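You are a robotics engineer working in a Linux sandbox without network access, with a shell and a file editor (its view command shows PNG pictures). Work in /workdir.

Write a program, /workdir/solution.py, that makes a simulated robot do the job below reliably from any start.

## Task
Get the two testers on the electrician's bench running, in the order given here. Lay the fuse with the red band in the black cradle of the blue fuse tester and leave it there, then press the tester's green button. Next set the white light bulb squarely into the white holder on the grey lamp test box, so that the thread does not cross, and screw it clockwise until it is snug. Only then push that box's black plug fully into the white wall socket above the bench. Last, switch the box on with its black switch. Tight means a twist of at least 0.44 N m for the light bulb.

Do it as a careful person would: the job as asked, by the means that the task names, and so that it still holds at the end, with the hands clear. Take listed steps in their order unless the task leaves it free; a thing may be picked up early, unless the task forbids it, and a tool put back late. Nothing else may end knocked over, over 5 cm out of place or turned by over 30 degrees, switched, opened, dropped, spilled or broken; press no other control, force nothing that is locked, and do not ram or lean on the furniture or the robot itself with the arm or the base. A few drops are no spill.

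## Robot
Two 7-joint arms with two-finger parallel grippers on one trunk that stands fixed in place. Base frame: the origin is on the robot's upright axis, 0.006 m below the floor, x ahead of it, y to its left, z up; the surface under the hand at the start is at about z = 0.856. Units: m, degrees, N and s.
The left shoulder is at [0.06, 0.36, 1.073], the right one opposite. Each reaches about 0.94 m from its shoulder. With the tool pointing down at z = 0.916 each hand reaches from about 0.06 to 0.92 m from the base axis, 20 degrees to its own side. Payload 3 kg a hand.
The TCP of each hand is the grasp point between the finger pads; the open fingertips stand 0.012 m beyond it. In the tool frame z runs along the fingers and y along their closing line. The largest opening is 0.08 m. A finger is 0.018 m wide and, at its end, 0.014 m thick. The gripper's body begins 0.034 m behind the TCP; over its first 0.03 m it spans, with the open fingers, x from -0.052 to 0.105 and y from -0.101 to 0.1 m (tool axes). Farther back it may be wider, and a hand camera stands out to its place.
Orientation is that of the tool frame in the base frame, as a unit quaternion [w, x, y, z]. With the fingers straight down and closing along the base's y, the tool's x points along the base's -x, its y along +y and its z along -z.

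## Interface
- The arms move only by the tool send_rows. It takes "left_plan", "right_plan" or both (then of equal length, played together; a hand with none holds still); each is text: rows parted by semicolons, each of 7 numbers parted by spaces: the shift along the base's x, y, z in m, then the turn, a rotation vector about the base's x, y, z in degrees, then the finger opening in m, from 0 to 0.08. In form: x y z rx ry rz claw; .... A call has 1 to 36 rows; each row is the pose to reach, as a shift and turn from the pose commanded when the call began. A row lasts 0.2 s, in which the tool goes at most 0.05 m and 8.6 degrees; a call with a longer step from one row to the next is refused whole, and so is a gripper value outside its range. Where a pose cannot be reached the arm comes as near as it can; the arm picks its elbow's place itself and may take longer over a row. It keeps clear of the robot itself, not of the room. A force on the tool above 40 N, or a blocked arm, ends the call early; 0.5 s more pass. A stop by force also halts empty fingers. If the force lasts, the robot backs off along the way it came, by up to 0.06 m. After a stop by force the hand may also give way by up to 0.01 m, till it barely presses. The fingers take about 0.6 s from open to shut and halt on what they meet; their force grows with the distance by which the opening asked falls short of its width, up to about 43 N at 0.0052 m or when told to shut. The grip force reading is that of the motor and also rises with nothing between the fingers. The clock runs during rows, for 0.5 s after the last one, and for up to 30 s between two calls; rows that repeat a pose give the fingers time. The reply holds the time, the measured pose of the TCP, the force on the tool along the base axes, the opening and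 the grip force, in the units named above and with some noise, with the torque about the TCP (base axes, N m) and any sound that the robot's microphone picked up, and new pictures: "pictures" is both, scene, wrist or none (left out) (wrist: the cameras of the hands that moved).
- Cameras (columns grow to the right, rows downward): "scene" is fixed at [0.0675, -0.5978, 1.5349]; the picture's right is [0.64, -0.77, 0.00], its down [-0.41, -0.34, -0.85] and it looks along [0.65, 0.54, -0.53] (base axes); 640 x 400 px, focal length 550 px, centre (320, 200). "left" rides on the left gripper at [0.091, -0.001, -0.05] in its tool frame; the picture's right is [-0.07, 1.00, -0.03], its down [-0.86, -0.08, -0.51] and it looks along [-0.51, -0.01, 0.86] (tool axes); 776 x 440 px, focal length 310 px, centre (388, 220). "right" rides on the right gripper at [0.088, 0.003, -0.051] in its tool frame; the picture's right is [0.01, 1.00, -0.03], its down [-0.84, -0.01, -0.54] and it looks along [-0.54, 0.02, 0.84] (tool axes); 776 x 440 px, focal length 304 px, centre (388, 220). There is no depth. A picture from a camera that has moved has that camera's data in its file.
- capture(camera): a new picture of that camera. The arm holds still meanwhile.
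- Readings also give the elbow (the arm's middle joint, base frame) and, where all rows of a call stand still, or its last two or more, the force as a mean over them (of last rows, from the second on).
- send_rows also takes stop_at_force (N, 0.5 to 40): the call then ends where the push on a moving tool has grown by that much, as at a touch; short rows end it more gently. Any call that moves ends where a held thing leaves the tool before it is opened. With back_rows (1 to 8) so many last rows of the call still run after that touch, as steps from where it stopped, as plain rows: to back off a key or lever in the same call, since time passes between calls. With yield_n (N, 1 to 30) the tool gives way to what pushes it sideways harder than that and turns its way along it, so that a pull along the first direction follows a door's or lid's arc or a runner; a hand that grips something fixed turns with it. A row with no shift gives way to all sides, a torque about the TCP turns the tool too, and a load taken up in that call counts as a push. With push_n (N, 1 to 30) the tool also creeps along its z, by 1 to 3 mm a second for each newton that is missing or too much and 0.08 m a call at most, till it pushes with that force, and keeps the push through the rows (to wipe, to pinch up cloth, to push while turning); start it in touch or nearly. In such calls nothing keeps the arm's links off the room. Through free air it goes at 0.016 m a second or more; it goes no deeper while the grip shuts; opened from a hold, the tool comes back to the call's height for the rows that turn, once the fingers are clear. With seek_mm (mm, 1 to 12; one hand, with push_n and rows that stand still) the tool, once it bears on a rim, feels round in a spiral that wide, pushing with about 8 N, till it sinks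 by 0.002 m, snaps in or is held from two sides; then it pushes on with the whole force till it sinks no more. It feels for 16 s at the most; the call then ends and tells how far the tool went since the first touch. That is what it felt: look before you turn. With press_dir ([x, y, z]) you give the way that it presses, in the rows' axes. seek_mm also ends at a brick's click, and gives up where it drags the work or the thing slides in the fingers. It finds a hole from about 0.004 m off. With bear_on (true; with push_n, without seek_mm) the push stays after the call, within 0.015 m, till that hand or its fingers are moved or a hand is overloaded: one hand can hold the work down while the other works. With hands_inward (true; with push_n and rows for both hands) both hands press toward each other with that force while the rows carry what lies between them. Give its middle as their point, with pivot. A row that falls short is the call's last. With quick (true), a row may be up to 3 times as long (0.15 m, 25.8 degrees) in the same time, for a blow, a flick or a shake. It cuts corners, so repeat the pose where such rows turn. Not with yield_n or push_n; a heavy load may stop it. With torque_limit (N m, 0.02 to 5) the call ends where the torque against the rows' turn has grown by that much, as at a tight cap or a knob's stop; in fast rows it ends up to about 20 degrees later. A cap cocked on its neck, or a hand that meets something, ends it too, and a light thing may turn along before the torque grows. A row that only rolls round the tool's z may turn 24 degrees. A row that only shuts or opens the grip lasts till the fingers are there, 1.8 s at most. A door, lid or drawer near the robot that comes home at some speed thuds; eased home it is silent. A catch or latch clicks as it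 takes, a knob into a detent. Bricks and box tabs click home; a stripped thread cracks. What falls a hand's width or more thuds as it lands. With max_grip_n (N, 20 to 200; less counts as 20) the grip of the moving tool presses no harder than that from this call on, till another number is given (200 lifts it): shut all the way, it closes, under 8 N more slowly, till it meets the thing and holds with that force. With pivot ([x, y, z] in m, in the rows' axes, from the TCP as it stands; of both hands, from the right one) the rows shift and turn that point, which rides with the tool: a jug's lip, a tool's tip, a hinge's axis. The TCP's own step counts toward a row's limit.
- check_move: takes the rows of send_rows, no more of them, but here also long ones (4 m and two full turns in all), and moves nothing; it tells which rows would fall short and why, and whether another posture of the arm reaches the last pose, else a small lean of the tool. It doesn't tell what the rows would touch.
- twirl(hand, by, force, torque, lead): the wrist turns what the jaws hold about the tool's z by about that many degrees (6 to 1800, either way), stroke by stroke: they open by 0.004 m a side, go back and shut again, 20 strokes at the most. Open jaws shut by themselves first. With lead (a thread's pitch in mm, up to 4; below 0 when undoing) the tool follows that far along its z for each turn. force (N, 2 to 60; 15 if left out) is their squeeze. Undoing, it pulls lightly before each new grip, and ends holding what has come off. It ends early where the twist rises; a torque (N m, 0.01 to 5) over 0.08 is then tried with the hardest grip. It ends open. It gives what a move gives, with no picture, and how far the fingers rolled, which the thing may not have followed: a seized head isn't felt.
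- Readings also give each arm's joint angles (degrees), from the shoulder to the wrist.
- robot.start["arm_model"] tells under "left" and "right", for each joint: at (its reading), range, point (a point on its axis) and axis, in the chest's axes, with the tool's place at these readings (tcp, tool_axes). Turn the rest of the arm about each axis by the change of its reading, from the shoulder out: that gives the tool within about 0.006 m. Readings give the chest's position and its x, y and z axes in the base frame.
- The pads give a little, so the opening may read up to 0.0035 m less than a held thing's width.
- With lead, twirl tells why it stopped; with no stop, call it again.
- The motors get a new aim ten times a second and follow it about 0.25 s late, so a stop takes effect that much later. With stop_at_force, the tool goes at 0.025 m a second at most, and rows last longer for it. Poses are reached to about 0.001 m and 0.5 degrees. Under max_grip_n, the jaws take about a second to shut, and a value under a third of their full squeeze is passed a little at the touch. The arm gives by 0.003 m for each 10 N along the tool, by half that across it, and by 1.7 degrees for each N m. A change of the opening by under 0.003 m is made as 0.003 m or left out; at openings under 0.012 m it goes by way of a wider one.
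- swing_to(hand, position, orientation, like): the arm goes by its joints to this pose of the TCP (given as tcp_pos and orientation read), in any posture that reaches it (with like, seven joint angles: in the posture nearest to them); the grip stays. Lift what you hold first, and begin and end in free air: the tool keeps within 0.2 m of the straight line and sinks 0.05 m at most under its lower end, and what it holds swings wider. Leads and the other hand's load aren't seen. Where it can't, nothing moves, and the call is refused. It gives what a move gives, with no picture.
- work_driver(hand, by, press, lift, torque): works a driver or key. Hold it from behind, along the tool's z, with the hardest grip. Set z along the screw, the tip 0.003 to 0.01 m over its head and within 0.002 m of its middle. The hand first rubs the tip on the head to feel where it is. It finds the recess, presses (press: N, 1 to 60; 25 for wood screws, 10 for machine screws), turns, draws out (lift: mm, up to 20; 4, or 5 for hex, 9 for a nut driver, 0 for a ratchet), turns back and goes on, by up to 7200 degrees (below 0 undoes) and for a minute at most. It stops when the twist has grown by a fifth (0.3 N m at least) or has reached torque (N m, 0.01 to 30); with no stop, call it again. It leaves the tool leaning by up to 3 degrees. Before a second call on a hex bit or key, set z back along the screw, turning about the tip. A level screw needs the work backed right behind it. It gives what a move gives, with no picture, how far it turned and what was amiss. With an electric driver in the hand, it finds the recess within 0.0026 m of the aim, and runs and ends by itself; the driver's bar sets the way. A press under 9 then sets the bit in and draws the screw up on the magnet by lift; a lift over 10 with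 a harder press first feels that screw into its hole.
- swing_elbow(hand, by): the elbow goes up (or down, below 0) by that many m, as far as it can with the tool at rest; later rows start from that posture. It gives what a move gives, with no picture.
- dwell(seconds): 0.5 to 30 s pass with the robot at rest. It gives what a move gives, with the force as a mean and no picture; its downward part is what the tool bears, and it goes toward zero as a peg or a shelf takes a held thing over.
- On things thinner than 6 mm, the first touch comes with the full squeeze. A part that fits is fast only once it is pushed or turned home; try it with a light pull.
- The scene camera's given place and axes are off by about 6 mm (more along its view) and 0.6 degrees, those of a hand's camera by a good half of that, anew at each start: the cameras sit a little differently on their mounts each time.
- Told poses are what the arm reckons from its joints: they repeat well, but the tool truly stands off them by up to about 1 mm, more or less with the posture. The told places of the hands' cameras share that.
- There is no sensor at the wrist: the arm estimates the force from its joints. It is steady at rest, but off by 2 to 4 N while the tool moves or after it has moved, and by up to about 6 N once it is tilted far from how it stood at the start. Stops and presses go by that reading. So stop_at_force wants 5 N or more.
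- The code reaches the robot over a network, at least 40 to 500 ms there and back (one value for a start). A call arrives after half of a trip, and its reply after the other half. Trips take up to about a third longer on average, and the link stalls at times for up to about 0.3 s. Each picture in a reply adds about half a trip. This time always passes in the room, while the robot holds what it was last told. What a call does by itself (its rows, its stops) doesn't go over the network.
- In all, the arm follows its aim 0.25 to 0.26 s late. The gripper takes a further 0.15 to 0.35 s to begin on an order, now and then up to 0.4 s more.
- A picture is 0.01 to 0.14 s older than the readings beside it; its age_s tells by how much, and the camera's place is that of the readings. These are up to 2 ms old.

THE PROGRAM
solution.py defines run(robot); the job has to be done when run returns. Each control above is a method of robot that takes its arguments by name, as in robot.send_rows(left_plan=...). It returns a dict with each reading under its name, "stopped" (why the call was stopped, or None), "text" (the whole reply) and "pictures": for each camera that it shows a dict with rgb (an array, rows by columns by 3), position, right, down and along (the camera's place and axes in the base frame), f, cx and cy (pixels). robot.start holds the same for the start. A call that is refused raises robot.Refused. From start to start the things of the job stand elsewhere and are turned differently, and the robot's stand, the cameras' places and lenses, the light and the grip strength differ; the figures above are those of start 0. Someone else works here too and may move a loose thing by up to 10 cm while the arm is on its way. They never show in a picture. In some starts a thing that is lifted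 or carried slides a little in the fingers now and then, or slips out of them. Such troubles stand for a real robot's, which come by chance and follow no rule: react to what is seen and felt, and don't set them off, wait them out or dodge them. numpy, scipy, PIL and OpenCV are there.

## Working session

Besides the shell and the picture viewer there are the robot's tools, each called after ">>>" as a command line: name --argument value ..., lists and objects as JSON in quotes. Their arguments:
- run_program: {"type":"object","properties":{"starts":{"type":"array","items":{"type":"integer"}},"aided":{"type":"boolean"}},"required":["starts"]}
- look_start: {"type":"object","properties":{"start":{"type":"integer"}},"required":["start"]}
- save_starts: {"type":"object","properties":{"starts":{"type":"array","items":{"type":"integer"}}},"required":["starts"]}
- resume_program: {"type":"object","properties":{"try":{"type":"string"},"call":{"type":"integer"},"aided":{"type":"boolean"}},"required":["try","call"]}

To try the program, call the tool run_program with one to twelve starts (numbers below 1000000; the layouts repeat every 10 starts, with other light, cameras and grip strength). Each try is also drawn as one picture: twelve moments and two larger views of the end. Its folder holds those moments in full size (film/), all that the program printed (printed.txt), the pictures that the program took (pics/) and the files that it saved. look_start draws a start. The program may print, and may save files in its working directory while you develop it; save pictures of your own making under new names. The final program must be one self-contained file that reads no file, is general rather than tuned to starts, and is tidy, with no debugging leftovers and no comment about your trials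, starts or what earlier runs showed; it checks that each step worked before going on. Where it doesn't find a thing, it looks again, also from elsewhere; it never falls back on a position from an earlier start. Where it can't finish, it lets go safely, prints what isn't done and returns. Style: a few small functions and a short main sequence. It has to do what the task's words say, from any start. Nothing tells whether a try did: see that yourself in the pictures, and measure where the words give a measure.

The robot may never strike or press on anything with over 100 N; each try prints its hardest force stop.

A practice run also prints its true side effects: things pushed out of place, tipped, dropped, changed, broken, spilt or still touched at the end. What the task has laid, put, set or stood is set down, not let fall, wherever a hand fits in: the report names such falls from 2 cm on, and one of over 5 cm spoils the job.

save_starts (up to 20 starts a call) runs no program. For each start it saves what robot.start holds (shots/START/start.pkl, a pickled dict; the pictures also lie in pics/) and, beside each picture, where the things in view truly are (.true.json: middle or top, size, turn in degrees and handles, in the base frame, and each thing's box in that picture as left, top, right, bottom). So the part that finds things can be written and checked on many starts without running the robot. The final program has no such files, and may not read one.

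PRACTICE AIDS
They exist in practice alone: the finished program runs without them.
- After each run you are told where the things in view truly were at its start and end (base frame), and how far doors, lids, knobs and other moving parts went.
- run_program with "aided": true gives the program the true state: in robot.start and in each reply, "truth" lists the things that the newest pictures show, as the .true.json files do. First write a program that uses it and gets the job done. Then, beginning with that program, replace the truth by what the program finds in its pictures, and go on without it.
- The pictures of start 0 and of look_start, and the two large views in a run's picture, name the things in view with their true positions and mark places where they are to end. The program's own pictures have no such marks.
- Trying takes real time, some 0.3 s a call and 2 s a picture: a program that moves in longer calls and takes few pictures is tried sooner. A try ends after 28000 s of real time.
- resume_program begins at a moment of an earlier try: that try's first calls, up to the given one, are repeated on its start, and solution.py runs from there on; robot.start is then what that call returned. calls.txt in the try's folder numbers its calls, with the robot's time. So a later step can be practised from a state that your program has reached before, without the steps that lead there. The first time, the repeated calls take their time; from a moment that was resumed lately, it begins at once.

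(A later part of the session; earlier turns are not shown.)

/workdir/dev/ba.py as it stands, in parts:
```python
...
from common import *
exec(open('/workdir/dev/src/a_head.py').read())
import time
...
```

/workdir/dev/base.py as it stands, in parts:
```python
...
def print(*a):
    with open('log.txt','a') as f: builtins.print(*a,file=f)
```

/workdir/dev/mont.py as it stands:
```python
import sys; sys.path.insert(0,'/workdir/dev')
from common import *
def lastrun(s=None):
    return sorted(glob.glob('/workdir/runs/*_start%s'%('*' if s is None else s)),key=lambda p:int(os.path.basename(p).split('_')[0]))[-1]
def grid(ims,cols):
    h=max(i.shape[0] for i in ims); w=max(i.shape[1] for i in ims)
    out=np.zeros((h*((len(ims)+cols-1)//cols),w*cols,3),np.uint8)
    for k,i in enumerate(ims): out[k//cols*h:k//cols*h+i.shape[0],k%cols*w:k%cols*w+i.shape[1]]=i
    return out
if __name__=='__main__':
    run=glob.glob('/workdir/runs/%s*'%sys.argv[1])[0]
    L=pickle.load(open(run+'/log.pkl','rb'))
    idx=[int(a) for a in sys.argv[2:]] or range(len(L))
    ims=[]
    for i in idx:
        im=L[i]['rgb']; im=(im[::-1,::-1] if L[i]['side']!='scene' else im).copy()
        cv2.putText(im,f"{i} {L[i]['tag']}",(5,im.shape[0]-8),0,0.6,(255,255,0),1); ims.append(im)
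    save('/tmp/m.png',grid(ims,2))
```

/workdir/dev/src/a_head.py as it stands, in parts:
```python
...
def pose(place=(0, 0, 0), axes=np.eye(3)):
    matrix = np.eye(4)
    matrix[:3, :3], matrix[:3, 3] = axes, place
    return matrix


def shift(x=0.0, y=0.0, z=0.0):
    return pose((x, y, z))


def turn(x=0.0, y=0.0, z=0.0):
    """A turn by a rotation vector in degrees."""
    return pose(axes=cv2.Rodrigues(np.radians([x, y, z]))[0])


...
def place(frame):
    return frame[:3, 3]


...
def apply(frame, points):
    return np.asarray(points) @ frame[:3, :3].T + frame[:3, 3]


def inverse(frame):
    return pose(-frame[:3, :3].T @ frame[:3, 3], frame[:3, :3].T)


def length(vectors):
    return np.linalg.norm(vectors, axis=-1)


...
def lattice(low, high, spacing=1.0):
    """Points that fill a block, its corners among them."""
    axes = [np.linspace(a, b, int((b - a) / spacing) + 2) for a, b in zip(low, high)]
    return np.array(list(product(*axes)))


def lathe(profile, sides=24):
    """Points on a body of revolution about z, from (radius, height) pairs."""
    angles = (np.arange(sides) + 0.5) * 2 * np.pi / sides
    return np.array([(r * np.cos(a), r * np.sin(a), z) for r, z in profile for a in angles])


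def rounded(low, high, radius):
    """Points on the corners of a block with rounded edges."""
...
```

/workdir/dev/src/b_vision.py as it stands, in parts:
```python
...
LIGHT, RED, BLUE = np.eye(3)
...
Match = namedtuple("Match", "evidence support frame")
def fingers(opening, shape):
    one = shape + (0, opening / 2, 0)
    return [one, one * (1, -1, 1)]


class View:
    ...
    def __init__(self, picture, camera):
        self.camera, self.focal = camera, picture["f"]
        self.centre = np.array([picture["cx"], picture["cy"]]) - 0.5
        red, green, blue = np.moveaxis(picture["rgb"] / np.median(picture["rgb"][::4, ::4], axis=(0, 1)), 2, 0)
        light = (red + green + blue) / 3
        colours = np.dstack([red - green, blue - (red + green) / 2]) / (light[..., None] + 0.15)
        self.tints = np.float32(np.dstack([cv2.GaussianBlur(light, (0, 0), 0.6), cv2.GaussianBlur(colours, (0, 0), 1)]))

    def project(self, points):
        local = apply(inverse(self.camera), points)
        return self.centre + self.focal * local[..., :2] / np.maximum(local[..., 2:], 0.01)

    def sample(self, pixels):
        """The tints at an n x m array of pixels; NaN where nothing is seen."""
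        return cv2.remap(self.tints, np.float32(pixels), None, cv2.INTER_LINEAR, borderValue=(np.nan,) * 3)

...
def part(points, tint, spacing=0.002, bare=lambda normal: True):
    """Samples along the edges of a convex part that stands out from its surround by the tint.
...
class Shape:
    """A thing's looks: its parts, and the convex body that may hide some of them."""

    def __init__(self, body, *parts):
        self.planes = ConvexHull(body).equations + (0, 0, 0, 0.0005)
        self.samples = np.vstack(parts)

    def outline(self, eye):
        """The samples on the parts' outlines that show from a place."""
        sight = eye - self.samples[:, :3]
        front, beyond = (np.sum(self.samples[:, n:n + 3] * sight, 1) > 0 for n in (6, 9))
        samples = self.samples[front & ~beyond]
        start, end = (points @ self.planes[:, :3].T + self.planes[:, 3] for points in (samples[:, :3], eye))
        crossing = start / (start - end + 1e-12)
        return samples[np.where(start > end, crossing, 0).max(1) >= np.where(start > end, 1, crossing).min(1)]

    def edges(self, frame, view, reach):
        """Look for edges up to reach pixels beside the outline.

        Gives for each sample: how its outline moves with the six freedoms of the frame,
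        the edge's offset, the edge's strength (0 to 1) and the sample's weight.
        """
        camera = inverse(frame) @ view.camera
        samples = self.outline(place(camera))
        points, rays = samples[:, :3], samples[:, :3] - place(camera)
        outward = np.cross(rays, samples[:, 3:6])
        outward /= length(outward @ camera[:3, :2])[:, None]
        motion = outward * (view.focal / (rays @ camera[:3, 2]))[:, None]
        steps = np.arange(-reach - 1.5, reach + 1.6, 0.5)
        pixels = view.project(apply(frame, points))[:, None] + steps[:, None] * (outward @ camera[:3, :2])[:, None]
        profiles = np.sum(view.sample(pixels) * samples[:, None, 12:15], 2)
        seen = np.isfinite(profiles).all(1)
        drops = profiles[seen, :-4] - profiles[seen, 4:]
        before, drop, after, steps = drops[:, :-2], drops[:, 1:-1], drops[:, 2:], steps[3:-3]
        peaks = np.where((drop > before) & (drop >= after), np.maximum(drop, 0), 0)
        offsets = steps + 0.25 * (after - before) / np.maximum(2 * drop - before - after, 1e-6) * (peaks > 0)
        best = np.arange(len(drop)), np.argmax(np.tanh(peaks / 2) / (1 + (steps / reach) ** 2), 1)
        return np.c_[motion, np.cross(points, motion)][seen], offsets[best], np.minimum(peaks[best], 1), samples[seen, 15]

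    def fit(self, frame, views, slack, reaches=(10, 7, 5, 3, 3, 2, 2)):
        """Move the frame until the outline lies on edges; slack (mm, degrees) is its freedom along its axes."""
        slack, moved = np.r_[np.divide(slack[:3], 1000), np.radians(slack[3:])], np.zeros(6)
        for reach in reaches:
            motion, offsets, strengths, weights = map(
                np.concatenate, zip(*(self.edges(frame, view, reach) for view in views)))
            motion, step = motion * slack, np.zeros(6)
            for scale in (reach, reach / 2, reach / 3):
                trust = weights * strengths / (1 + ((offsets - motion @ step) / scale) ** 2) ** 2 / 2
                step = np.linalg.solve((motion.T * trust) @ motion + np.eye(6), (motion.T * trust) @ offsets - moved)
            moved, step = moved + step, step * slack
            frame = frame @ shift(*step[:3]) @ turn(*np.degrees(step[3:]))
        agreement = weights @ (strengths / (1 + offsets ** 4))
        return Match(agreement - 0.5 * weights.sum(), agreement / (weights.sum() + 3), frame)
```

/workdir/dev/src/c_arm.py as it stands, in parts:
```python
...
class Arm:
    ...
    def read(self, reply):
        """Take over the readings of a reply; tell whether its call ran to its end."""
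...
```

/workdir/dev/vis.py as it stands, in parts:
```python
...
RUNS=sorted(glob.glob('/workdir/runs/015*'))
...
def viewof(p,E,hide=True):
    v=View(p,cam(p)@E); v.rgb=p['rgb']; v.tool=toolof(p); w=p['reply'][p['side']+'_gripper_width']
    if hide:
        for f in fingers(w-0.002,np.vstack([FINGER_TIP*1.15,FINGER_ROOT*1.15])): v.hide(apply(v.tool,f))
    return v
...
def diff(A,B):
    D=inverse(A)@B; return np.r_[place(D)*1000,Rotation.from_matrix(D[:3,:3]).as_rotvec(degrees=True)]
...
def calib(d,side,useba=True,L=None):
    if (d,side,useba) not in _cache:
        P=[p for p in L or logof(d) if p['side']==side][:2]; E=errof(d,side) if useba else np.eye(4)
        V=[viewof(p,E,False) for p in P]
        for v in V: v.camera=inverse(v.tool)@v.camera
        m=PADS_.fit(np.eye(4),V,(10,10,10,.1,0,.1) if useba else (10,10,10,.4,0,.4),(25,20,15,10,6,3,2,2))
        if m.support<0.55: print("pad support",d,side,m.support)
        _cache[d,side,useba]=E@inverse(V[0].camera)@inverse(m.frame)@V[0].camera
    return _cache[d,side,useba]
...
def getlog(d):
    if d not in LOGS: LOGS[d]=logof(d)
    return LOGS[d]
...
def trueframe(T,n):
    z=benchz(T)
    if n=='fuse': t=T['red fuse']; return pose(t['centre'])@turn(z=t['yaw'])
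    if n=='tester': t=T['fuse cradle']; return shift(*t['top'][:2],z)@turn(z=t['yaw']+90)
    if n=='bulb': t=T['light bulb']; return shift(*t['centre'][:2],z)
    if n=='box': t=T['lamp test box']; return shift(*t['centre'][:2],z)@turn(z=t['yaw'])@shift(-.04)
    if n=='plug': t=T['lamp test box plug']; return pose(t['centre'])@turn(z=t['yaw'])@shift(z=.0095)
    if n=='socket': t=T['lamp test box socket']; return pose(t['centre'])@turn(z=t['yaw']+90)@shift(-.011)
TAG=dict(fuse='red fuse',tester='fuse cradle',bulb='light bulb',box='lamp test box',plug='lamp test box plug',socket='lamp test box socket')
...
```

```bash
cd /workdir && cat >> dev/src/b_vision.py <<'E'
def spots(views, centres, radius, tint, count):
    """The centres at which the views best show a patch of this radius and tint."""
    rings, scores = lathe([(0.5 * radius, 0), (1.7 * radius, 0)], 10), []
    for view in views:
        sight = centres - place(view.camera)
        across = np.cross(sight, view.camera[:3, 0])
        axes = np.stack([across, np.cross(sight, across)], 1)
        pixels = view.project(centres[:, None] + rings[:, :2] @ (axes / length(axes)[..., None]))
        values = np.vstack([view.sample(some) @ tint for some in np.array_split(pixels, 8)])
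        scores.append(np.tanh(values[:, :10].mean(1) - np.sort(values[:, 10:])[:, 4:].mean(1)))
    score, found = np.nansum(scores, 0) / (np.isfinite(scores).sum(0) + 1), []
    for _ in range(count):
        found.append(centres[np.argmax(score)])
        score[length(centres - found[-1]) < 1.5 * radius] = -1
    return found


class Thing(namedtuple("Thing", "name shape radius tint rests slack")):
    """A thing to find. Its origin lies in a patch of the radius and tint; rests are the ways it may lie."""

    def search(self, views, ground, low, high, count=5):
        """The best match within a rectangle on the ground frame."""
        matches = []
        for height, tilt, headings in self.rests:
            centres = apply(ground, lattice((*low, height), (*high, height), self.radius / 2)[::2])
            for centre, angle in product(spots(views, centres, self.radius, self.tint, count), headings):
                guess = pose(centre, ground[:3, :3]) @ turn(z=angle) @ tilt
                matches.append(self.shape.fit(guess, views, self.slack, (14, 10, 7, 4, 2)))
        best = sorted(matches, key=lambda match: -match.evidence)[:4]
        return max((self.shape.fit(match.frame, views, self.slack) for match in best), key=lambda match: match.evidence)


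E
cat > dev/src/bb_things.py <<'E'
# ---------------------------------------------------------------- the things (sizes in mm)

MM = 0.001
UPRIGHT = np.eye(4)


def rod(radius, start, end, frame=UPRIGHT, sides=24):
    return MM * apply(frame, lathe([(radius, start), (radius, end)], sides))


def slab(low, high):
    return lattice(MM * np.array(low), MM * np.array(high))


def pads_shape():
    profile = ((-8, -5.4), (10.2, -5.4), (10.2, 9), (0, 12), (-8, 11.5))
    pads = fingers(0.08, MM * np.array([(x, y, z) for y in (0, 8.4) for x, z in profile]))
    return Shape(pads[0], *(part(pad, -8 * LIGHT) for pad in pads))


def fuse_shape():
    band, white, whole = (rod(9.05, -end, end, turn(y=90), 8) for end in (3.3, 14.8, 23.5))
    return Shape(whole, part(whole, 25 * BLUE, 0.004),
                 part(white, 8 * LIGHT, 0.003, lambda normal: abs(normal[0]) < 0.5),
                 part(band, 6 * RED + 3 * BLUE, 0.001, lambda normal: abs(normal[0]) < 0.5))


def tester_shape():
    case = MM * rounded((-124, -19, -50), (33, 111, -9), 8)
    brass = (slab((-101.5, y, -5.5), (-68.5, y + 17.7, -5.3)) for y in (17.15, 57.15))
    return Shape(case, part(case, 4 * BLUE, 0.005), part(rod(9, -6, -1, shift(-1.5)), -5 * RED - 2 * BLUE),
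                 part(slab((-15, 24, -8), (15, 94.4, -7.8)), 4 * LIGHT),
                 *(part(contact, 3 * LIGHT - 3 * BLUE) for contact in brass))


def bulb_shape():
    glass = MM * lathe([(14, -55.5), (29, -20.4), (30.2, -0.4), (23, 17.2), (11, 25)])
    return Shape(glass, part(glass, 6 * LIGHT + 12 * BLUE), part(rod(12.5, -80, -55.5), -10 * LIGHT))


def box_shape():
    case = MM * rounded((-60, -70, -95), (140, 70, -25), 6.5)
    return Shape(case, part(case, 30 * BLUE, 0.006), part(rod(20, -25, 0), 10 * LIGHT),
                 part(rod(15.1, -0.2, 0), -6 * LIGHT), part(slab((79.4, -71, -75), (100.6, -70, -45)), -10 * LIGHT))


def plug_shape():
    body = MM * rounded((-18, -20, -12), (18, 20, 12), 6.4)
    return Shape(body, part(body, -8 * LIGHT), part(rod(5.25, 20, 34.3, shift(z=1.8) @ turn(x=90)), -8 * LIGHT))


def socket_shape():
    case = MM * rounded((0, -41.7, -41.7), (41.5, 41.7, 41.7), 2)
    holes = (rod(2.65, 0, 0.3, shift(y=y, z=-0.3) @ turn(y=90)) for y in (-9.5, 9.5))
    return Shape(case, part(case, 8 * LIGHT, 0.004), *(part(hole, -5 * LIGHT, 0.0006) for hole in holes))


ANY_HEADING = range(0, 360, 30)
PADS = pads_shape()
FUSE = Thing("red fuse", fuse_shape(), 0.007, 2 * RED + BLUE,
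             [(0.009, UPRIGHT, range(0, 180, 30))], (10, 10, 2, 0, 0, 20))
TESTER = Thing("fuse tester", tester_shape(), 0.01, -RED - BLUE,
               [(0.05, UPRIGHT, range(0, 360, 20))], (10, 10, 3, 0, 0, 20))
BULB = Thing("bulb", bulb_shape(), 0.028, 2 * LIGHT + 3 * BLUE,
             [(0.08, UPRIGHT, [0]), (0.033, turn(y=78), ANY_HEADING)], (10, 10, 10, 10, 10, 0))
BOX = Thing("lamp test box", box_shape(), 0.02, 2 * LIGHT,
            [(0.095, UPRIGHT, range(0, 360, 20))], (10, 10, 3, 0, 0, 20))
PLUG = Thing("plug", plug_shape(), 0.02, -2 * LIGHT,
             [(0.031, UPRIGHT, ANY_HEADING)], (10, 10, 3, 10, 10, 20))
SOCKET = Thing("wall socket", socket_shape(), 0.04, 2 * LIGHT + 3 * BLUE,
               [(0.17, UPRIGHT, [0])], (30, 30, 15, 0, 0, 10))


E
cat > dev/t_find.py <<'E'
import sys; sys.path.insert(0,'/workdir/dev')
from vis import *
TH=dict(fuse=FUSE,tester=TESTER,bulb=BULB,box=BOX,plug=PLUG,socket=SOCKET)
OFF=dict(fuse=shift(),tester=shift(.085,-.046,.05),bulb=shift(z=.08),box=shift(z=.095),plug=shift(),socket=shift())
if __name__=='__main__':
  for n in sys.argv[1:]:
    side='left' if n in('fuse','tester') else 'right'
    for d in RUNS:
        L=getlog(d); T=L[-1]['truth']; P=[p for p in L if p['side']==side]; E=calib(d,side,False,L)
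        W=trueframe(T,'socket')@shift(z=-.167); F=trueframe(T,n)@OFF[n]; t=time.time()
        if n=='socket': m=TH[n].search([viewof(p,E) for p in P[:2]],shift(z=.856),(.6,-1),(1.2,.2))
        else: m=TH[n].search([viewof(p,E) for p in P[1:3]],W,(-.6,-.35),(.02,.97))
        V=[viewof(p,E) for p in P if p['tag'].endswith(TAG[n])]; V=V if n=='plug' else [V[0],V[-1]]
        c=apply(inverse(W),place(m.frame))[:2]; m2=TH[n].search(V,W,c-.13,c+.13,2)
        print(n,d[18:],'far',diff(F,m.frame).round(0),round(m.support,2),round(m.evidence),'| near',diff(F,m2.frame).round(1),round(m2.support,2),round(m2.evidence),'%.1fs'%(time.time()-t))
E
export OMP_NUM_THREADS=1; (python3 dev/t_find.py plug fuse bulb > /tmp/a.txt 2>&1 &  python3 dev/t_find.py socket box tester; wait; cat /tmp/a.txt)
```

```text
socket start0 far [ 1.  1. -4.  0.  0. -1.] 0.92 135 | near [ 47.   13.2 -11.1   0.    0.   -0.2] 0.19 -97 0.2s
socket start1 far [-1.  1. -5.  0.  0.  1.] 0.93 139 | near [44.8  8.2 -4.6  0.   0.   8.8] 0.14 -113 0.2s
socket start14 far [ 1. -2. -1.  0.  0. -1.] 0.89 127 | near [14.6 -3.8 -3.2  0.   0.  -0.6] 0.27 -73 0.2s
pad support /workdir/runs/015_start2 right 0.5201917063573982
socket start2 far [ 1. -2. -0.  0.  0.  1.] 0.95 148 | near [30.3  2.6 -6.5  0.   0.   9.2] 0.24 -81 0.2s
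socket start3 far [260. 238.  13.   0.   0.  -1.] 0.31 -59 | near [137.3 152.8  -1.1   0.    0.   -3.1] 0.12 -119 0.2s
socket start5 far [ 1.  1.  0.  0.  0. -0.] 0.93 138 | near [22.  13.1 -3.8  0.   0.  12.8] 0.28 -70 0.2s
socket start6 far [ 1. -3. -3.  0.  0.  1.] 0.92 136 | near [29.   4.7 -9.2  0.   0.   3.7] 0.23 -85 0.2s
socket start7 far [-3. -2. -3.  0.  0. -1.] 0.87 122 | near [ 0.1 -0.4 -0.9  0.   0.   0.2] 0.86 117 0.2s
socket start8 far [-1.  3. -2.  0.  0.  2.] 0.96 149 | near [37.2  2.1  5.3  0.   0.  17.4] 0.16 -109 0.2s
socket start9 far [-0. -1. -1.  0.  0. -0.] 0.9 130 | near [29.5  4.8 -6.8  0.   0.   7.6] 0.21 -90 0.2s
box start0 far [-1.  2. -2.  0.  0. -1.] 0.72 143 | near [ -68.5  139.2    7.3   -0.    -0.  -144.4] 0.11 -92 1.9s
box start1 far [-2. -3. -3.  0.  0.  1.] 0.69 99 | near [ 0.1 -1.5 -0.7  0.   0.   0.4] 0.84 171 2.0s
box start14 far [-3.  4. -2.  0.  0. -1.] 0.68 98 | near [ 0.4  0.8  0.1  0.   0.  -0.4] 0.83 144 2.0s
box start2 far [ 361. -325.    3.    0.    0.  -60.] 0.18 -85 | near [ 508.3 -214.1    2.8    0.     0.   172. ] 0.0 0 1.8s
box start3 far [-309.  -43.    3.   -0.   -0. -177.] 0.15 -64 | near [-436.9 -175.3    3.1    0.     0.     1. ] 0.0 0 1.8s
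box start5 far [-176. -204.    9.   -0.   -0. -117.] 0.11 -128 | near [-179.7 -387.9    2.8    0.     0.    44. ] 0.0 0 1.8s
box start6 far [ 1. -2. -3.  0.  0. -1.] 0.8 178 | near [-64.8 127.9   7.3   0.    0.  173.2] 0.11 -88 1.9s
box start7 far [ 1.  1. -4.  0.  0. -0.] 0.7 130 | near [ 0.1 -0.8 -0.9  0.   0.   0. ] 0.74 153 1.9s
box start8 far [-0.  2. -1.  0.  0. -0.] 0.88 203 | near [-94.9 109.4   1.4   0.    0.  153.2] 0.08 -82 1.9s
box start9 far [-390.   55.    1.    0.    0.  177.] 0.2 -81 | near [-443.7   -9.4   -0.1   -0.    -0.  -108.8] 0.22 -59 1.8s
tester start0 far [ 0. -0. -0.  0.  0.  1.] 0.77 197 | near [ 0.7  0.5 -0.   0.   0.   0.8] 0.74 172 2.3s
tester start1 far [-1.  3. -3.  0.  0.  0.] 0.78 204 | near [ 0.1  1.5 -2.3  0.   0.   0.3] 0.64 100 2.4s
tester start14 far [1. 1. 0. 0. 0. 0.] 0.81 223 | near [-0.3  1.  -0.8  0.   0.   0.2] 0.76 188 2.4s
tester start2 far [ 2. -2.  1.  0.  0.  1.] 0.74 174 | near [1.  0.  0.2 0.  0.  0.6] 0.54 29 2.3s
tester start3 far [-1. -0. -2.  0.  0.  0.] 0.55 41 | near [ 1.4  0.3 -2.2  0.   0.   0.5] 0.59 65 2.3s
tester start5 far [ 2.  1. -1.  0.  0.  1.] 0.77 197 | near [ 1.2  1.1 -0.9  0.   0.   0.9] 0.63 94 2.2s
pad support /workdir/runs/015_start6 left 0.4365202133513798
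tester start6 far [-0.  0. -2.  0.  0.  0.] 0.78 204 | near [ 0.2  0.1 -1.   0.   0.   0.2] 0.71 151 2.2s
tester start7 far [ 2. -1. -1.  0.  0.  1.] 0.72 162 | near [ 1.3  0.2 -0.8  0.   0.   0.8] 0.61 82 2.2s
tester start8 far [ 1. -0. -2.  0.  0.  0.] 0.79 213 | near [ 0.2 -0.2 -0.2  0.   0.   0.1] 0.68 134 2.3s
tester start9 far [-1.  2. -1.  0.  0.  1.] 0.75 181 | near [-0.1  1.5 -1.3  0.   0.   0.9] 0.62 86 2.3s
plug start0 far [ 0. -0. -3.  2. -8. -1.] 0.88 84 | near [ 0.2 -1.4 -1.1  1.1  2.3 -0.4] 0.85 114 0.8s
plug start1 far [-2. -0. -4. -5.  1. -3.] 0.8 73 | near [-0.5  0.9 -1.1 -1.8  0.2  0.6] 0.81 111 0.8s
plug start14 far [ 3. -7. -3. 22.  3. -0.] 0.9 92 | near [ 0.1 -3.5 -0.8 21.4  1.   0.2] 0.77 57 0.7s
pad support /workdir/runs/015_start2 right 0.5201917063573982
plug start2 far [ 1.  0. -0.  1. -0. -0.] 0.78 56 | near [ 0.7 -0.   0.5 -1.5  0.6  0.4] 0.82 114 0.8s
plug start3 far [ -1.   3.  -1. -12.  -1.  -2.] 0.91 91 | near [ -0.4   3.3  -1.1 -14.7   4.   -0.4] 0.67 54 0.8s
plug start5 far [ 1. -1. -1.  1.  2. -0.] 0.88 81 | near [-0.5 -0.2  0.9 -0.5 -0.1 -0.3] 0.79 93 0.8s
plug start6 far [ 2. -2. -3. 23. -2.  1.] 0.65 35 | near [ 0.5 -0.4 -0.9 -1.9 -0.7 -0.9] 0.7 71 0.8s
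plug start7 far [-3. -3. -3.  1. -0.  2.] 0.82 77 | near [-2.4  0.2 -1.4 -1.6 -7.9 -0.6] 0.7 71 0.8s
plug start8 far [ 3. -1. -2.  1.  0. -1.] 0.9 81 | near [ 0.5 -0.7 -0.9 -1.  -0.9 -0.4] 0.81 94 0.8s
plug start9 far [ 4.  3.  1. -2. -6.  2.] 0.88 44 | near [ 0.1 -0.5 -0.9  0.2 -1.5 -0.8] 0.86 121 0.8s
fuse start0 far [ -2.  -1.   2.   0.   0. 180.] 0.63 39 | near [-0.8 -0.4  1.5  0.   0.  -0.3] 0.73 68 0.7s
fuse start1 far [ 1.  1. -5.  0.  0. -3.] 0.66 48 | near [ 0.3  0.6 -2.6  0.   0.   0.6] 0.79 85 0.6s
fuse start14 far [ -1.  -1.   3.   0.   0. 179.] 0.66 31 | near [  0.5  -0.7  -0.3   0.    0.  179.7] 0.78 82 0.6s
fuse start2 far [ -1.   3.   3.   0.   0. 178.] 0.8 39 | near [   0.3    0.8    2.3   -0.    -0.  -179.7] 0.7 60 0.6s
fuse start3 far [   2.   -5.   -1.   -0.   -0. -179.] 0.59 27 | near [  -0.2   -0.2   -1.4   -0.    -0.  -178.2] 0.61 34 0.6s
fuse start5 far [ -0.   0.  -0.   0.   0. 179.] 0.72 67 | near [ 0.1 -0.2  0.1  0.   0.   0.2] 0.77 80 0.6s
pad support /workdir/runs/015_start6 left 0.4365202133513798
fuse start6 far [-1. -0. -3.  0.  0. -2.] 0.71 61 | near [-0.3 -0.1  0.6  0.   0.   0. ] 0.78 84 0.7s
fuse start7 far [-1. -1.  0.  0.  0.  2.] 0.72 63 | near [-0.8 -0.4  1.2  0.   0.   0.7] 0.62 37 0.6s
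fuse start8 far [ -2.   2.   3.   0.   0. 179.] 0.71 32 | near [  -0.    -0.1   -0.1   -0.    -0.  -179.9] 0.74 71 0.6s
fuse start9 far [  -3.   -2.    0.   -0.   -0. -179.] 0.66 45 | near [  -0.9   -0.7   -1.    -0.    -0.  -179.2] 0.76 78 0.7s
bulb start0 far [-2.  0. -0.  1.  0.  7.] 0.73 86 | near [-0.2  1.3  0.   0.1  0.5  7. ] 0.72 88 1.2s
bulb start1 far [-2.  3. -4. -0.  0. -2.] 0.72 83 | near [-0.   0.2 -1.2  0.3  1.  -2. ] 0.74 94 1.2s
bulb start14 far [ 0. -2.  1.  0. -1.  5.] 0.63 52 | near [ 0.8  0.1 -0.1  0.1  0.1  5. ] 0.75 97 1.2s
bulb start2 far [-0. -2.  1.  1. -1. -6.] 0.76 98 | near [ 0.3 -1.   0.3  0.1 -0.1 -6. ] 0.77 108 1.2s
bulb start3 far [ 0. -2. -1.  1. -1. -3.] 0.78 106 | near [-0.2 -1.  -0.3 -0.2 -0.4 -3. ] 0.72 86 1.2s
bulb start5 far [-0.  0.  1.  1. -1. -4.] 0.75 92 | near [ 0.5  0.1  0.6  0.3 -0.1 -4. ] 0.76 102 1.2s
bulb start6 far [ 2.  1. -6. -0.  0. -2.] 0.71 83 | near [ 0.2 -0.3 -0.5  0.1  0.5 -2. ] 0.68 73 1.2s
bulb start7 far [-3. -5.  2.  2. -1.  5.] 0.7 76 | near [-69.5 147.2 -79.5  41.2  76.  -46.4] 0.27 -42 1.2s
bulb start8 far [-0.  4. -1.  0.  0. -2.] 0.72 85 | near [ 0.3  0.9 -0.4  0.   0.3 -2. ] 0.72 89 1.2s
bulb start9 far [ 0.  0. -1.  0.  0.  6.] 0.65 57 | near [-0.4  0.3 -0.3  0.3  0.3  6. ] 0.78 109 1.2s
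```

```bash
cd /workdir && python3 - <<'E'
s=open('dev/src/b_vision.py').read()
a=s.index('def spots(')
s=s[:a]+'''def spots(views, centres, radius, tint, count):
    """The centres at which the views best show a patch of this radius and tint."""
    rings, scores = lathe([(0.4 * radius, 0), (0.8 * radius, 0), (1.7 * radius, 0)], 10), []
    for view in views:
        sight = centres - place(view.camera)
        across = np.cross(sight, view.camera[:3, 0])
        axes = np.stack([across, np.cross(sight, across)], 1)
        pixels = view.project(centres[:, None] + rings[:, :2] @ (axes / length(axes)[..., None]))
        values = np.vstack([view.sample(some) @ tint for some in np.array_split(pixels, 8)])
        inside, outside = -np.sort(-values[:, :20])[:, 6:15], np.sort(values[:, 20:])[:, 4:8]
        scores.append(np.tanh(inside.mean(1) - outside.mean(1)))
    score, found = np.nansum(scores, 0) / (np.isfinite(scores).sum(0) + 1), []
    for _ in range(count):
        found.append(centres[np.argmax(score)])
        score[length(centres - found[-1]) < 2 * radius] = -1
    return found


class Thing(namedtuple("Thing", "name shape radius tint rests slack")):
    """A thing to find. Its origin lies in a patch of the radius and tint; rests are the ways it may lie."""

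    def search(self, views, ground, low, high, count=8):
        """The best match within a rectangle on the ground frame."""
        matches = []
        for height, tilt, headings in self.rests:
            centres = apply(ground, lattice((*low, height), (*high, height), 0.004))
            for centre, angle in product(spots(views, centres, self.radius, self.tint, count), headings):
                guess = pose(centre, ground[:3, :3]) @ turn(z=angle) @ tilt
                matches.append(self.shape.fit(guess, views, self.slack, (14, 10, 7, 4, 2)))
        best = sorted(matches, key=lambda match: -match.evidence)[:4]
        return max((self.shape.fit(match.frame, views, self.slack) for match in best), key=lambda match: match.evidence)


'''
s=s.replace("Match(agreement - 0.5 * weights.sum(), agreement / (weights.sum() + 3), frame)","Match(agreement - 0.35 * weights.sum(), agreement / (weights.sum() + 10), frame)")
open('dev/src/b_vision.py','w').write(s)
s=open('dev/src/a_head.py').read()
s=s.replace("""    axes = [np.linspace(a, b, int((b - a) / spacing) + 2) for a, b in zip(low, high)]
    return np.array(list(product(*axes)))""","""    axes = [np.linspace(a, b, int(np.ceil((b - a) / spacing)) + 1) for a, b in zip(low, high)]
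    return np.stack(np.meshgrid(*axes), -1).reshape(-1, 3)""")
open('dev/src/a_head.py','w').write(s)
s=open('dev/src/bb_things.py').read()
s=s.replace("""    case = MM * rounded((-60, -70, -95), (140, 70, -25), 6.5)
    return Shape(case, part(case, 30 * BLUE, 0.006), part(rod(20, -25, 0), 10 * LIGHT),
                 part(rod(15.1, -0.2, 0), -6 * LIGHT), part(slab((79.4, -71, -75), (100.6, -70, -45)), -10 * LIGHT))
""","""    case = MM * rounded((-60, -70, -82), (140, 70, -12), 6.5)
    return Shape(case, part(case, 30 * BLUE, 0.006), part(rod(20, -12, 13), 10 * LIGHT),
                 part(rod(15.1, 12.8, 13), -6 * LIGHT), part(slab((79.4, -71, -62), (100.6, -70, -32)), -10 * LIGHT))
""").replace("[(0.095, UPRIGHT","[(0.082, UPRIGHT")
open('dev/src/bb_things.py','w').write(s)
E
sed -i 's/box=shift(z=.095)/box=shift(z=.082)/' dev/t_find.py
export OMP_NUM_THREADS=1; (python3 dev/t_find.py plug fuse bulb > /tmp/a.txt 2>&1 &  python3 dev/t_find.py socket box tester >/tmp/b.txt 2>&1; wait; grep "^socket\|^box" /tmp/b.txt; cat /tmp/a.txt /tmp/b.txt | grep -v "^socket\|^box" | sed 's/\[[^]]*\]//g' | paste - - - )
```

```text
socket start0 far [ 1.  1. -4.  0.  0. -1.] 0.9 183 | near [ 0.8  1.6  0.5  0.   0.  -0.4] 0.88 179 0.5s
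socket start1 far [-1.  1. -5.  0.  0.  1.] 0.91 186 | near [26.8  4.6 -8.3  0.   0.   9.8] 0.22 -39 0.4s
socket start14 far [ 1. -2. -1.  0.  0. -1.] 0.87 175 | near [38.7 14.9 -8.2  0.   0.   1.2] 0.21 -42 0.4s
socket start2 far [ 1. -2. -0.  0.  0.  1.] 0.93 195 | near [ 0.1 -1.3  0.4  0.   0.  -0.3] 0.84 165 0.5s
socket start3 far [ 15.  -8.  -9.   0.   0. -10.] 0.6 58 | near [36.9  6.3  2.3  0.   0.  10.1] 0.16 -59 0.5s
socket start5 far [ 1.  1.  0.  0.  0. -0.] 0.91 186 | near [ 59.4   7.7 -11.7   0.    0.   -2.8] 0.25 -31 0.4s
socket start6 far [ 1. -3. -3.  0.  0.  1.] 0.9 183 | near [25.4 11.9 -6.8  0.   0.  23.7] 0.23 -36 0.4s
socket start7 far [-3. -2. -3.  0.  0. -1.] 0.86 169 | near [  1.3  10.5  -1.    0.    0.  -20.4] 0.34 0 0.4s
socket start8 far [-1.  3. -2.  0.  0. -0.] 0.94 198 | near [34.   5.9 -8.2  0.   0.  10.3] 0.22 -38 0.5s
socket start9 far [-0. -1. -1.  0.  0.  0.] 0.88 177 | near [38.8 14.4 -8.8  0.   0.   1.2] 0.22 -38 0.4s
box start0 far [-320. -180.    4.   -0.   -0. -179.] 0.18 -44 | near [-450.4 -309.9    2.8    0.     0.     0. ] 0.0 0 2.7s
box start1 far [ 317. -346.    3.    0.    0.  -75.] 0.15 -58 | near [ 476.7 -438.4    3.1    0.     0.   105. ] 0.0 0 2.6s
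box start14 far [534. -57.   7.   0.   0.  61.] 0.18 -40 | near [716.6 -37.7   3.1   0.    0.  141. ] 0.0 0 2.8s
box start2 far [ 361. -326.   11.    0.    0.    8.] 0.19 -39 | near [ 508.2 -215.     2.8    0.     0.   172. ] 0.0 0 2.8s
box start3 far [-309.  -60.    1.    0.    0.  147.] 0.12 -41 | near [-437.1 -192.3    3.1    0.     0.     1. ] 0.0 0 2.8s
box start5 far [-301.  -39.    8.   -0.   -0. -102.] 0.16 -74 | near [-133.4  -40.5    9.8   -0.    -0.  -153.3] 0.11 -45 2.8s
box start6 far [-328.   41.    4.    0.    0.  129.] 0.1 -50 | near [-463.   -84.1    3.3    0.     0.    -2. ] 0.0 0 2.7s
box start7 far [ 1.  1. -4.  0.  0. -0.] 0.7 224 | near [ 0.1 -0.8 -0.9  0.   0.   0. ] 0.74 246 2.8s
box start8 far [-0.  2. -1.  0.  0. -0.] 0.86 283 | near [-25.  -69.6   9.8   0.    0.  151.4] 0.1 -103 2.9s
box start9 far [-199. -232.   -2.    0.    0.  -16.] 0.21 -34 | near [ -78.5 -370.7    2.8    0.     0.    86. ] 0.0 0 2.7s
plug start0 far  0.85 116 | near  0.83 163 1.3s	plug start1 far  0.77 108 | near  0.79 164 1.3s	plug start14 far  0.88 125 | near  0.75 89 1.2s
pad support /workdir/runs/015_start2 right 0.5097816424743242	plug start2 far  0.76 84 | near  0.8 166 1.2s	plug start3 far  0.88 122 | near  0.65 100 1.3s
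plug start5 far  0.86 112 | near  0.77 140 1.3s	plug start6 far  0.63 68 | near  0.68 124 1.2s	pad support /workdir/runs/015_start7 right 0.5454920689062887
plug start7 far  0.79 112 | near  0.69 123 1.2s	plug start8 far  0.87 111 | near  0.79 139 1.3s	plug start9 far  0.82 59 | near  0.85 170 1.3s
fuse start0 far  0.62 83 | near  0.71 112 0.7s	fuse start1 far  0.65 92 | near  0.77 129 0.7s	fuse start14 far  0.63 59 | near  0.76 126 0.7s
fuse start2 far  0.75 57 | near  0.69 104 0.7s	fuse start3 far  0.57 70 | near  0.6 77 0.7s	fuse start5 far  0.71 110 | near  0.75 123 0.8s
pad support /workdir/runs/015_start6 left 0.4265520202147916	fuse start6 far  0.69 105 | near  0.76 127 0.7s	fuse start7 far  0.7 105 | near  0.61 80 0.7s
fuse start8 far  0.67 53 | near  0.72 115 0.8s	fuse start9 far  0.64 85 | near  0.74 121 0.7s	bulb start0 far  0.71 142 | near  0.21 -52 2.2s
bulb start1 far  0.7 140 | near  0.72 152 2.1s	bulb start14 far  0.62 109 | near  0.73 155 2.1s	bulb start2 far  0.75 153 | near  0.24 -16 2.3s
bulb start3 far  0.77 161 | near  0.18 -51 2.2s	bulb start5 far  0.73 148 | near  0.75 159 2.2s	bulb start6 far  0.7 139 | near  0.22 -23 2.2s
bulb start7 far  0.44 33 | near  0.24 -13 2.1s	bulb start8 far  0.45 27 | near  0.29 -9 2.2s	bulb start9 far  0.38 16 | near  0.75 160 2.1s
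pad support /workdir/runs/015_start2 right 0.5097816424743242	pad support /workdir/runs/015_start7 right 0.5454920689062887	tester start0 far  0.76 304 | near  0.73 279 3.3s
tester start1 far  0.77 312 | near  0.63 208 3.3s	tester start14 far  0.8 330 | near  0.75 295 3.2s	tester start2 far  0.73 282 | near  0.53 136 3.3s
tester start3 far  0.55 148 | near  0.59 171 3.4s	tester start5 far  0.76 304 | near  0.62 201 3.2s	pad support /workdir/runs/015_start6 left 0.4265520202147916
tester start6 far  0.78 313 | near  0.7 259 3.2s	tester start7 far  0.72 271 | near  0.61 189 3.3s	tester start8 far  0.79 321 | near  0.68 241 3.2s
tester start9 far  0.75 287 | near  0.61 194 3.1s		
```

```bash
cd /workdir && python3 - <<'E'
s=open('dev/src/b_vision.py').read()
a=s.index('def spots(')
s=s[:a]+'''class Thing(namedtuple("Thing", "name shape grain rests slack")):
    """A thing to find: grain is the step of the search, rests are the heights and turns it may lie in."""

    def contrast(self, frame, view, offsets):
        """How well the main part stands out from its surround, with the frame shifted by each offset."""
        samples, outward = self.shape.outline(place(inverse(frame) @ view.camera), self.shape.main)
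        if len(samples) == 0:
            return np.full(len(offsets), np.nan)
        spread = np.searchsorted(np.cumsum(samples[:, 15]), np.linspace(0, 0.95, 20) * samples[:, 15].sum())
        inside, outside = (view.sample(view.project(offsets[:, None] + apply(frame, probes[spread])))
                           for probes in (samples[:, :3] + way * self.grain * outward for way in (-1, 1)))
        steps = np.tanh((inside - outside) @ samples[0, 12:15] / 2)
        return np.where(np.isfinite(steps), steps, 0.3).mean(1)

    def guesses(self, views, ground, low, high):
        """The likeliest frames within a rectangle on the ground frame."""
        offsets, found = lattice((-0.06, -0.06, 0), (0.06, 0.06, 0), self.grain), []
        for height, tilt, headings in self.rests:
            for middle, angle in product(lattice((*low, height), (*high, height), 0.115), headings):
                frame = ground @ pose(middle) @ turn(z=angle) @ tilt
                scores = np.nansum([self.contrast(frame, view, offsets) for view in views], 0)
                found.append((scores.max(), pose(offsets[scores.argmax()]) @ frame))
        return [frame for _, frame in sorted(found, key=lambda entry: -entry[0])[:36]]

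    def fit(self, views, guesses):
        """The best match that one of the guessed frames leads to."""
        matches = []
        for frame in guesses:
            reach = max(1.5 * self.grain * view.focal / length(place(frame - view.camera)) for view in views)
            matches.append(self.shape.fit(frame, views, self.slack, np.geomspace(max(reach, 8), 2, 6).round()))
        best = sorted(matches, key=lambda match: -match.evidence)[:4]
        return max((self.shape.fit(match.frame, views, self.slack) for match in best), key=lambda match: match.evidence)


'''
s=s.replace('''    def __init__(self, body, *parts):
        self.planes = ConvexHull(body).equations + (0, 0, 0, 0.0005)
        self.samples = np.vstack(parts)

    def outline(self, eye):
        """The samples on the parts' outlines that show from a place."""
        sight = eye - self.samples[:, :3]
        front, beyond = (np.sum(self.samples[:, n:n + 3] * sight, 1) > 0 for n in (6, 9))
        samples = self.samples[front & ~beyond]
''','''    def __init__(self, body, main, *parts):
        self.planes = ConvexHull(body).equations + (0, 0, 0, 0.0005)
        self.main, self.samples = main, np.vstack([main, *parts])

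    def outline(self, eye, samples):
        """Those samples that show on an outline from a place, and the directions out of it."""
        sight = eye - samples[:, :3]
        front, beyond = (np.einsum("ij,ij->i", samples[:, n:n + 3], sight) > 0 for n in (6, 9))
        samples = samples[front & ~beyond]
''').replace('''        return samples[np.where(start > end, crossing, 0).max(1) >= np.where(start > end, 1, crossing).min(1)]
''','''        samples = samples[np.where(start > end, crossing, 0).max(1) >= np.where(start > end, 1, crossing).min(1)]
        outward = np.cross(samples[:, :3] - eye, samples[:, 3:6])
        return samples, outward / length(outward)[:, None]
''').replace('''        samples = self.outline(place(camera))
        points, rays = samples[:, :3], samples[:, :3] - place(camera)
        outward = np.cross(rays, samples[:, 3:6])
''','''        samples, outward = self.outline(place(camera), self.samples)
        points, rays = samples[:, :3], samples[:, :3] - place(camera)
''')
open('dev/src/b_vision.py','w').write(s)
s=open('dev/src/bb_things.py').read()
s=s.replace("""    case = MM * rounded((-60, -70, -82), (140, 70, -12), 6.5)
    return Shape(case, part(case, 30 * BLUE, 0.006), part(rod(20, -12, 13), 10 * LIGHT),
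                 part(rod(15.1, 12.8, 13), -6 * LIGHT), part(slab((79.4, -71, -62), (100.6, -70, -32)), -10 * LIGHT))
""","""    case = MM * rounded((-60, -70, -95), (140, 70, -25), 6.5)
    return Shape(case, part(case, 30 * BLUE, 0.006), part(rod(20, -25, 0), 10 * LIGHT),
                 part(rod(15.1, -0.2, 0), -6 * LIGHT), part(slab((79.4, -71, -75), (100.6, -70, -45)), -10 * LIGHT))
""").replace("""    return Shape(whole, part(whole, 25 * BLUE, 0.004),
                 part(white, 8 * LIGHT, 0.003, lambda normal: abs(normal[0]) < 0.5),
                 part(band, 6 * RED + 3 * BLUE, 0.001, lambda normal: abs(normal[0]) < 0.5))""","""    return Shape(whole, part(band, 4 * RED + 2 * BLUE, 0.001, lambda normal: abs(normal[0]) < 0.5),
                 part(white, 8 * LIGHT, 0.003, lambda normal: abs(normal[0]) < 0.5), part(whole, 25 * BLUE, 0.004))""")
a=s.index('FUSE = Thing')
s=s[:a]+'''FUSE = Thing("red fuse", fuse_shape(), 0.0033, [(0.009, UPRIGHT, range(0, 180, 30))], (10, 10, 2, 0, 0, 20))
TESTER = Thing("fuse tester", tester_shape(), 0.015, [(0.05, UPRIGHT, range(0, 360, 20))], (10, 10, 3, 0, 0, 20))
BULB = Thing("bulb", bulb_shape(), 0.008, [(0.08, UPRIGHT, [0]), (0.033, turn(y=78), ANY_HEADING)], (10, 10, 10, 10, 10, 0))
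BOX = Thing("lamp test box", box_shape(), 0.015, [(0.095, UPRIGHT, range(0, 360, 15))], (10, 10, 3, 0, 0, 20))
PLUG = Thing("plug", plug_shape(), 0.007, [(0.031, UPRIGHT, ANY_HEADING)], (10, 10, 3, 10, 10, 20))
SOCKET = Thing("wall socket", socket_shape(), 0.015, [(0.17, UPRIGHT, [0])], (30, 30, 15, 0, 0, 10))


'''
open('dev/src/bb_things.py','w').write(s)
s=open('dev/t_find.py').read()
s=s.replace("if __name__","def search(t,V,g,a,b): return t.fit(V,t.guesses(V,g,a,b))\nif __name__").replace("TH[n].search(","search(TH[n],").replace("c-.13,c+.13,2","c-.1,c+.1").replace("(-.6,-.35),(.02,.97)","(-.55,-.3),(-.03,.92)")
open('dev/t_find.py','w').write(s)
E
sed -i 's/if m.support<0.55: print/if m.support<0.4: print/' dev/vis.py
export OMP_NUM_THREADS=1; (python3 dev/t_find.py plug fuse bulb > /tmp/a.txt 2>&1 &  python3 dev/t_find.py socket box tester >/tmp/b.txt 2>&1; wait; grep "^socket\|^box" /tmp/b.txt; cat /tmp/a.txt /tmp/b.txt | grep -v "^socket\|^box" | sed 's/\[[^]]*\]//g;s/start//;s/far//;s/near//' | paste - - - - -)
```

```text
socket start0 far [ 1.  1. -4.  0.  0. -1.] 0.89 182 | near [ 0.8  1.6  0.5  0.   0.  -0.4] 0.88 179 0.7s
socket start1 far [-1.  1. -5.  0.  0.  1.] 0.91 186 | near [-0.6  0.5 -1.2  0.   0.   0.1] 0.87 173 0.6s
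socket start14 far [ 1. -2. -1.  0.  0. -1.] 0.87 175 | near [ 0.6  0.6 -0.1  0.   0.  -0.5] 0.87 173 0.6s
socket start2 far [ 1. -2. -0.  0.  0.  1.] 0.93 195 | near [ 0.1 -1.3  0.4  0.   0.  -0.3] 0.84 165 0.7s
socket start3 far [ 15.  -8.  -9.   0.   0. -10.] 0.6 59 | near [-0.8  0.6 -0.5  0.   0.  -0.9] 0.83 162 0.7s
socket start5 far [ 1.  1.  0.  0.  0. -0.] 0.91 186 | near [-0.2 -0.6  1.   0.   0.  -0.3] 0.85 168 0.6s
socket start6 far [ 1. -3. -3.  0.  0.  1.] 0.9 183 | near [-0.  -0.5 -1.4  0.   0.  -0.5] 0.85 167 0.7s
socket start7 far [-3. -2. -3.  0.  0. -1.] 0.86 169 | near [ 0.1 -0.4 -0.9  0.   0.   0.2] 0.84 164 0.6s
socket start8 far [-1.  3. -2.  0.  0. -0.] 0.94 198 | near [-0.2  0.6 -0.   0.   0.  -0.2] 0.86 171 0.6s
socket start9 far [-0. -1. -1.  0.  0.  0.] 0.88 177 | near [-0.1  0.9 -0.1  0.   0.  -0.1] 0.87 173 0.6s
box start0 far [-1.  2. 11.  0.  0. -1.] 0.71 239 | near [-0.6  1.9 12.9  0.   0.  -0.8] 0.77 238 3.1s
box start1 far [-2. -3. 10.  0.  0.  1.] 0.68 174 | near [ 0.1 -1.5 12.3  0.   0.   0.4] 0.83 246 3.0s
box start14 far [-3.  4. 11.  0.  0. -1.] 0.67 180 | near [ 0.4  0.8 13.1  0.   0.  -0.4] 0.81 209 3.0s
box start2 far [ 0.  1. 13.  0.  0. -0.] 0.82 291 | near [ 1.   0.5 13.2  0.   0.  -0.2] 0.86 231 3.1s
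box start3 far [ 1. -1. 12.  0.  0. -0.] 0.84 278 | near [-1.2 -0.7 13.1  0.   0.  -0.2] 0.8 244 3.2s
box start5 far [-1.  0. 14.  0.  0.  0.] 0.8 295 | near [-0.2 -0.5 13.5  0.   0.   0.3] 0.87 290 3.1s
box start6 far [ 1. -2. 10.  0.  0. -1.] 0.79 266 | near [ 0.  -0.4 12.   0.   0.  -0.7] 0.82 265 3.2s
box start7 far [ 1.  1.  9.  0.  0. -0.] 0.7 226 | near [ 0.1 -0.8 12.1  0.   0.   0. ] 0.74 246 3.0s
box start8 far [-0.  2. 12.  0.  0. -0.] 0.86 283 | near [-0.4  1.1 12.6  0.   0.  -0.1] 0.76 207 3.1s
box start9 far [ 0.  0. 12.  0.  0. -0.] 0.8 292 | near [-0.3  0.2 12.4  0.   0.  -0.7] 0.82 245 3.1s
plug 0   0.85 116 |   0.83 163 2.6s	plug 1   0.77 108 |   0.79 164 2.6s	plug 14   0.88 125 |   0.75 88 2.3s	plug 2   0.76 84 |   0.8 166 2.5s	plug 3   0.88 121 |   0.65 100 2.6s
plug 5   0.86 112 |   0.77 140 2.6s	plug 6   0.61 61 |   0.68 124 2.6s	plug 7   0.79 111 |   0.69 123 2.6s	plug 8   0.87 110 |   0.79 139 2.7s	plug 9   0.4 14 |   0.71 20 2.5s
fuse 0   0.56 65 |   0.69 106 3.3s	fuse 1   0.61 81 |   0.75 124 3.3s	fuse 14   0.61 55 |   0.75 121 3.2s	fuse 2   0.74 55 |   0.67 100 3.2s	fuse 3   0.55 62 |   0.59 74 3.3s
fuse 5   0.68 103 |   0.73 116 3.2s	fuse 6   0.67 98 |   0.75 123 3.2s	fuse 7   0.68 97 |   0.59 76 3.2s	fuse 8   0.66 51 |   0.71 110 3.1s	fuse 9   0.59 70 |   0.73 116 3.1s
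bulb 0   0.49 41 |   0.54 20 2.5s	bulb 1   0.7 140 |   0.72 152 2.6s	bulb 14   0.62 109 |   0.73 155 2.7s	bulb 2   0.75 153 |   0.76 165 2.6s	bulb 3   0.77 161 |   0.7 144 2.7s
bulb 5   0.73 148 |   0.75 159 2.7s	bulb 6   0.61 82 |   0.53 38 2.6s	bulb 7   0.48 44 |   0.5 26 2.5s	bulb 8   0.51 65 |   0.45 27 2.6s	bulb 9   0.63 114 |   0.76 167 2.7s
tester 0   0.76 305 |   0.73 280 3.0s	tester 1   0.78 313 |   0.63 207 2.9s	tester 14   0.8 331 |   0.75 296 3.0s	tester 2   0.73 283 |   0.53 136 3.2s	tester 3   0.55 149 |   0.59 171 3.1s
tester 5   0.76 305 |   0.62 202 2.7s	tester 6   0.77 312 |   0.7 259 2.9s	tester 7   0.72 271 |   0.61 190 2.7s	tester 8   0.79 321 |   0.68 241 2.8s	tester 9   0.75 287 |   0.61 194 2.8s
```

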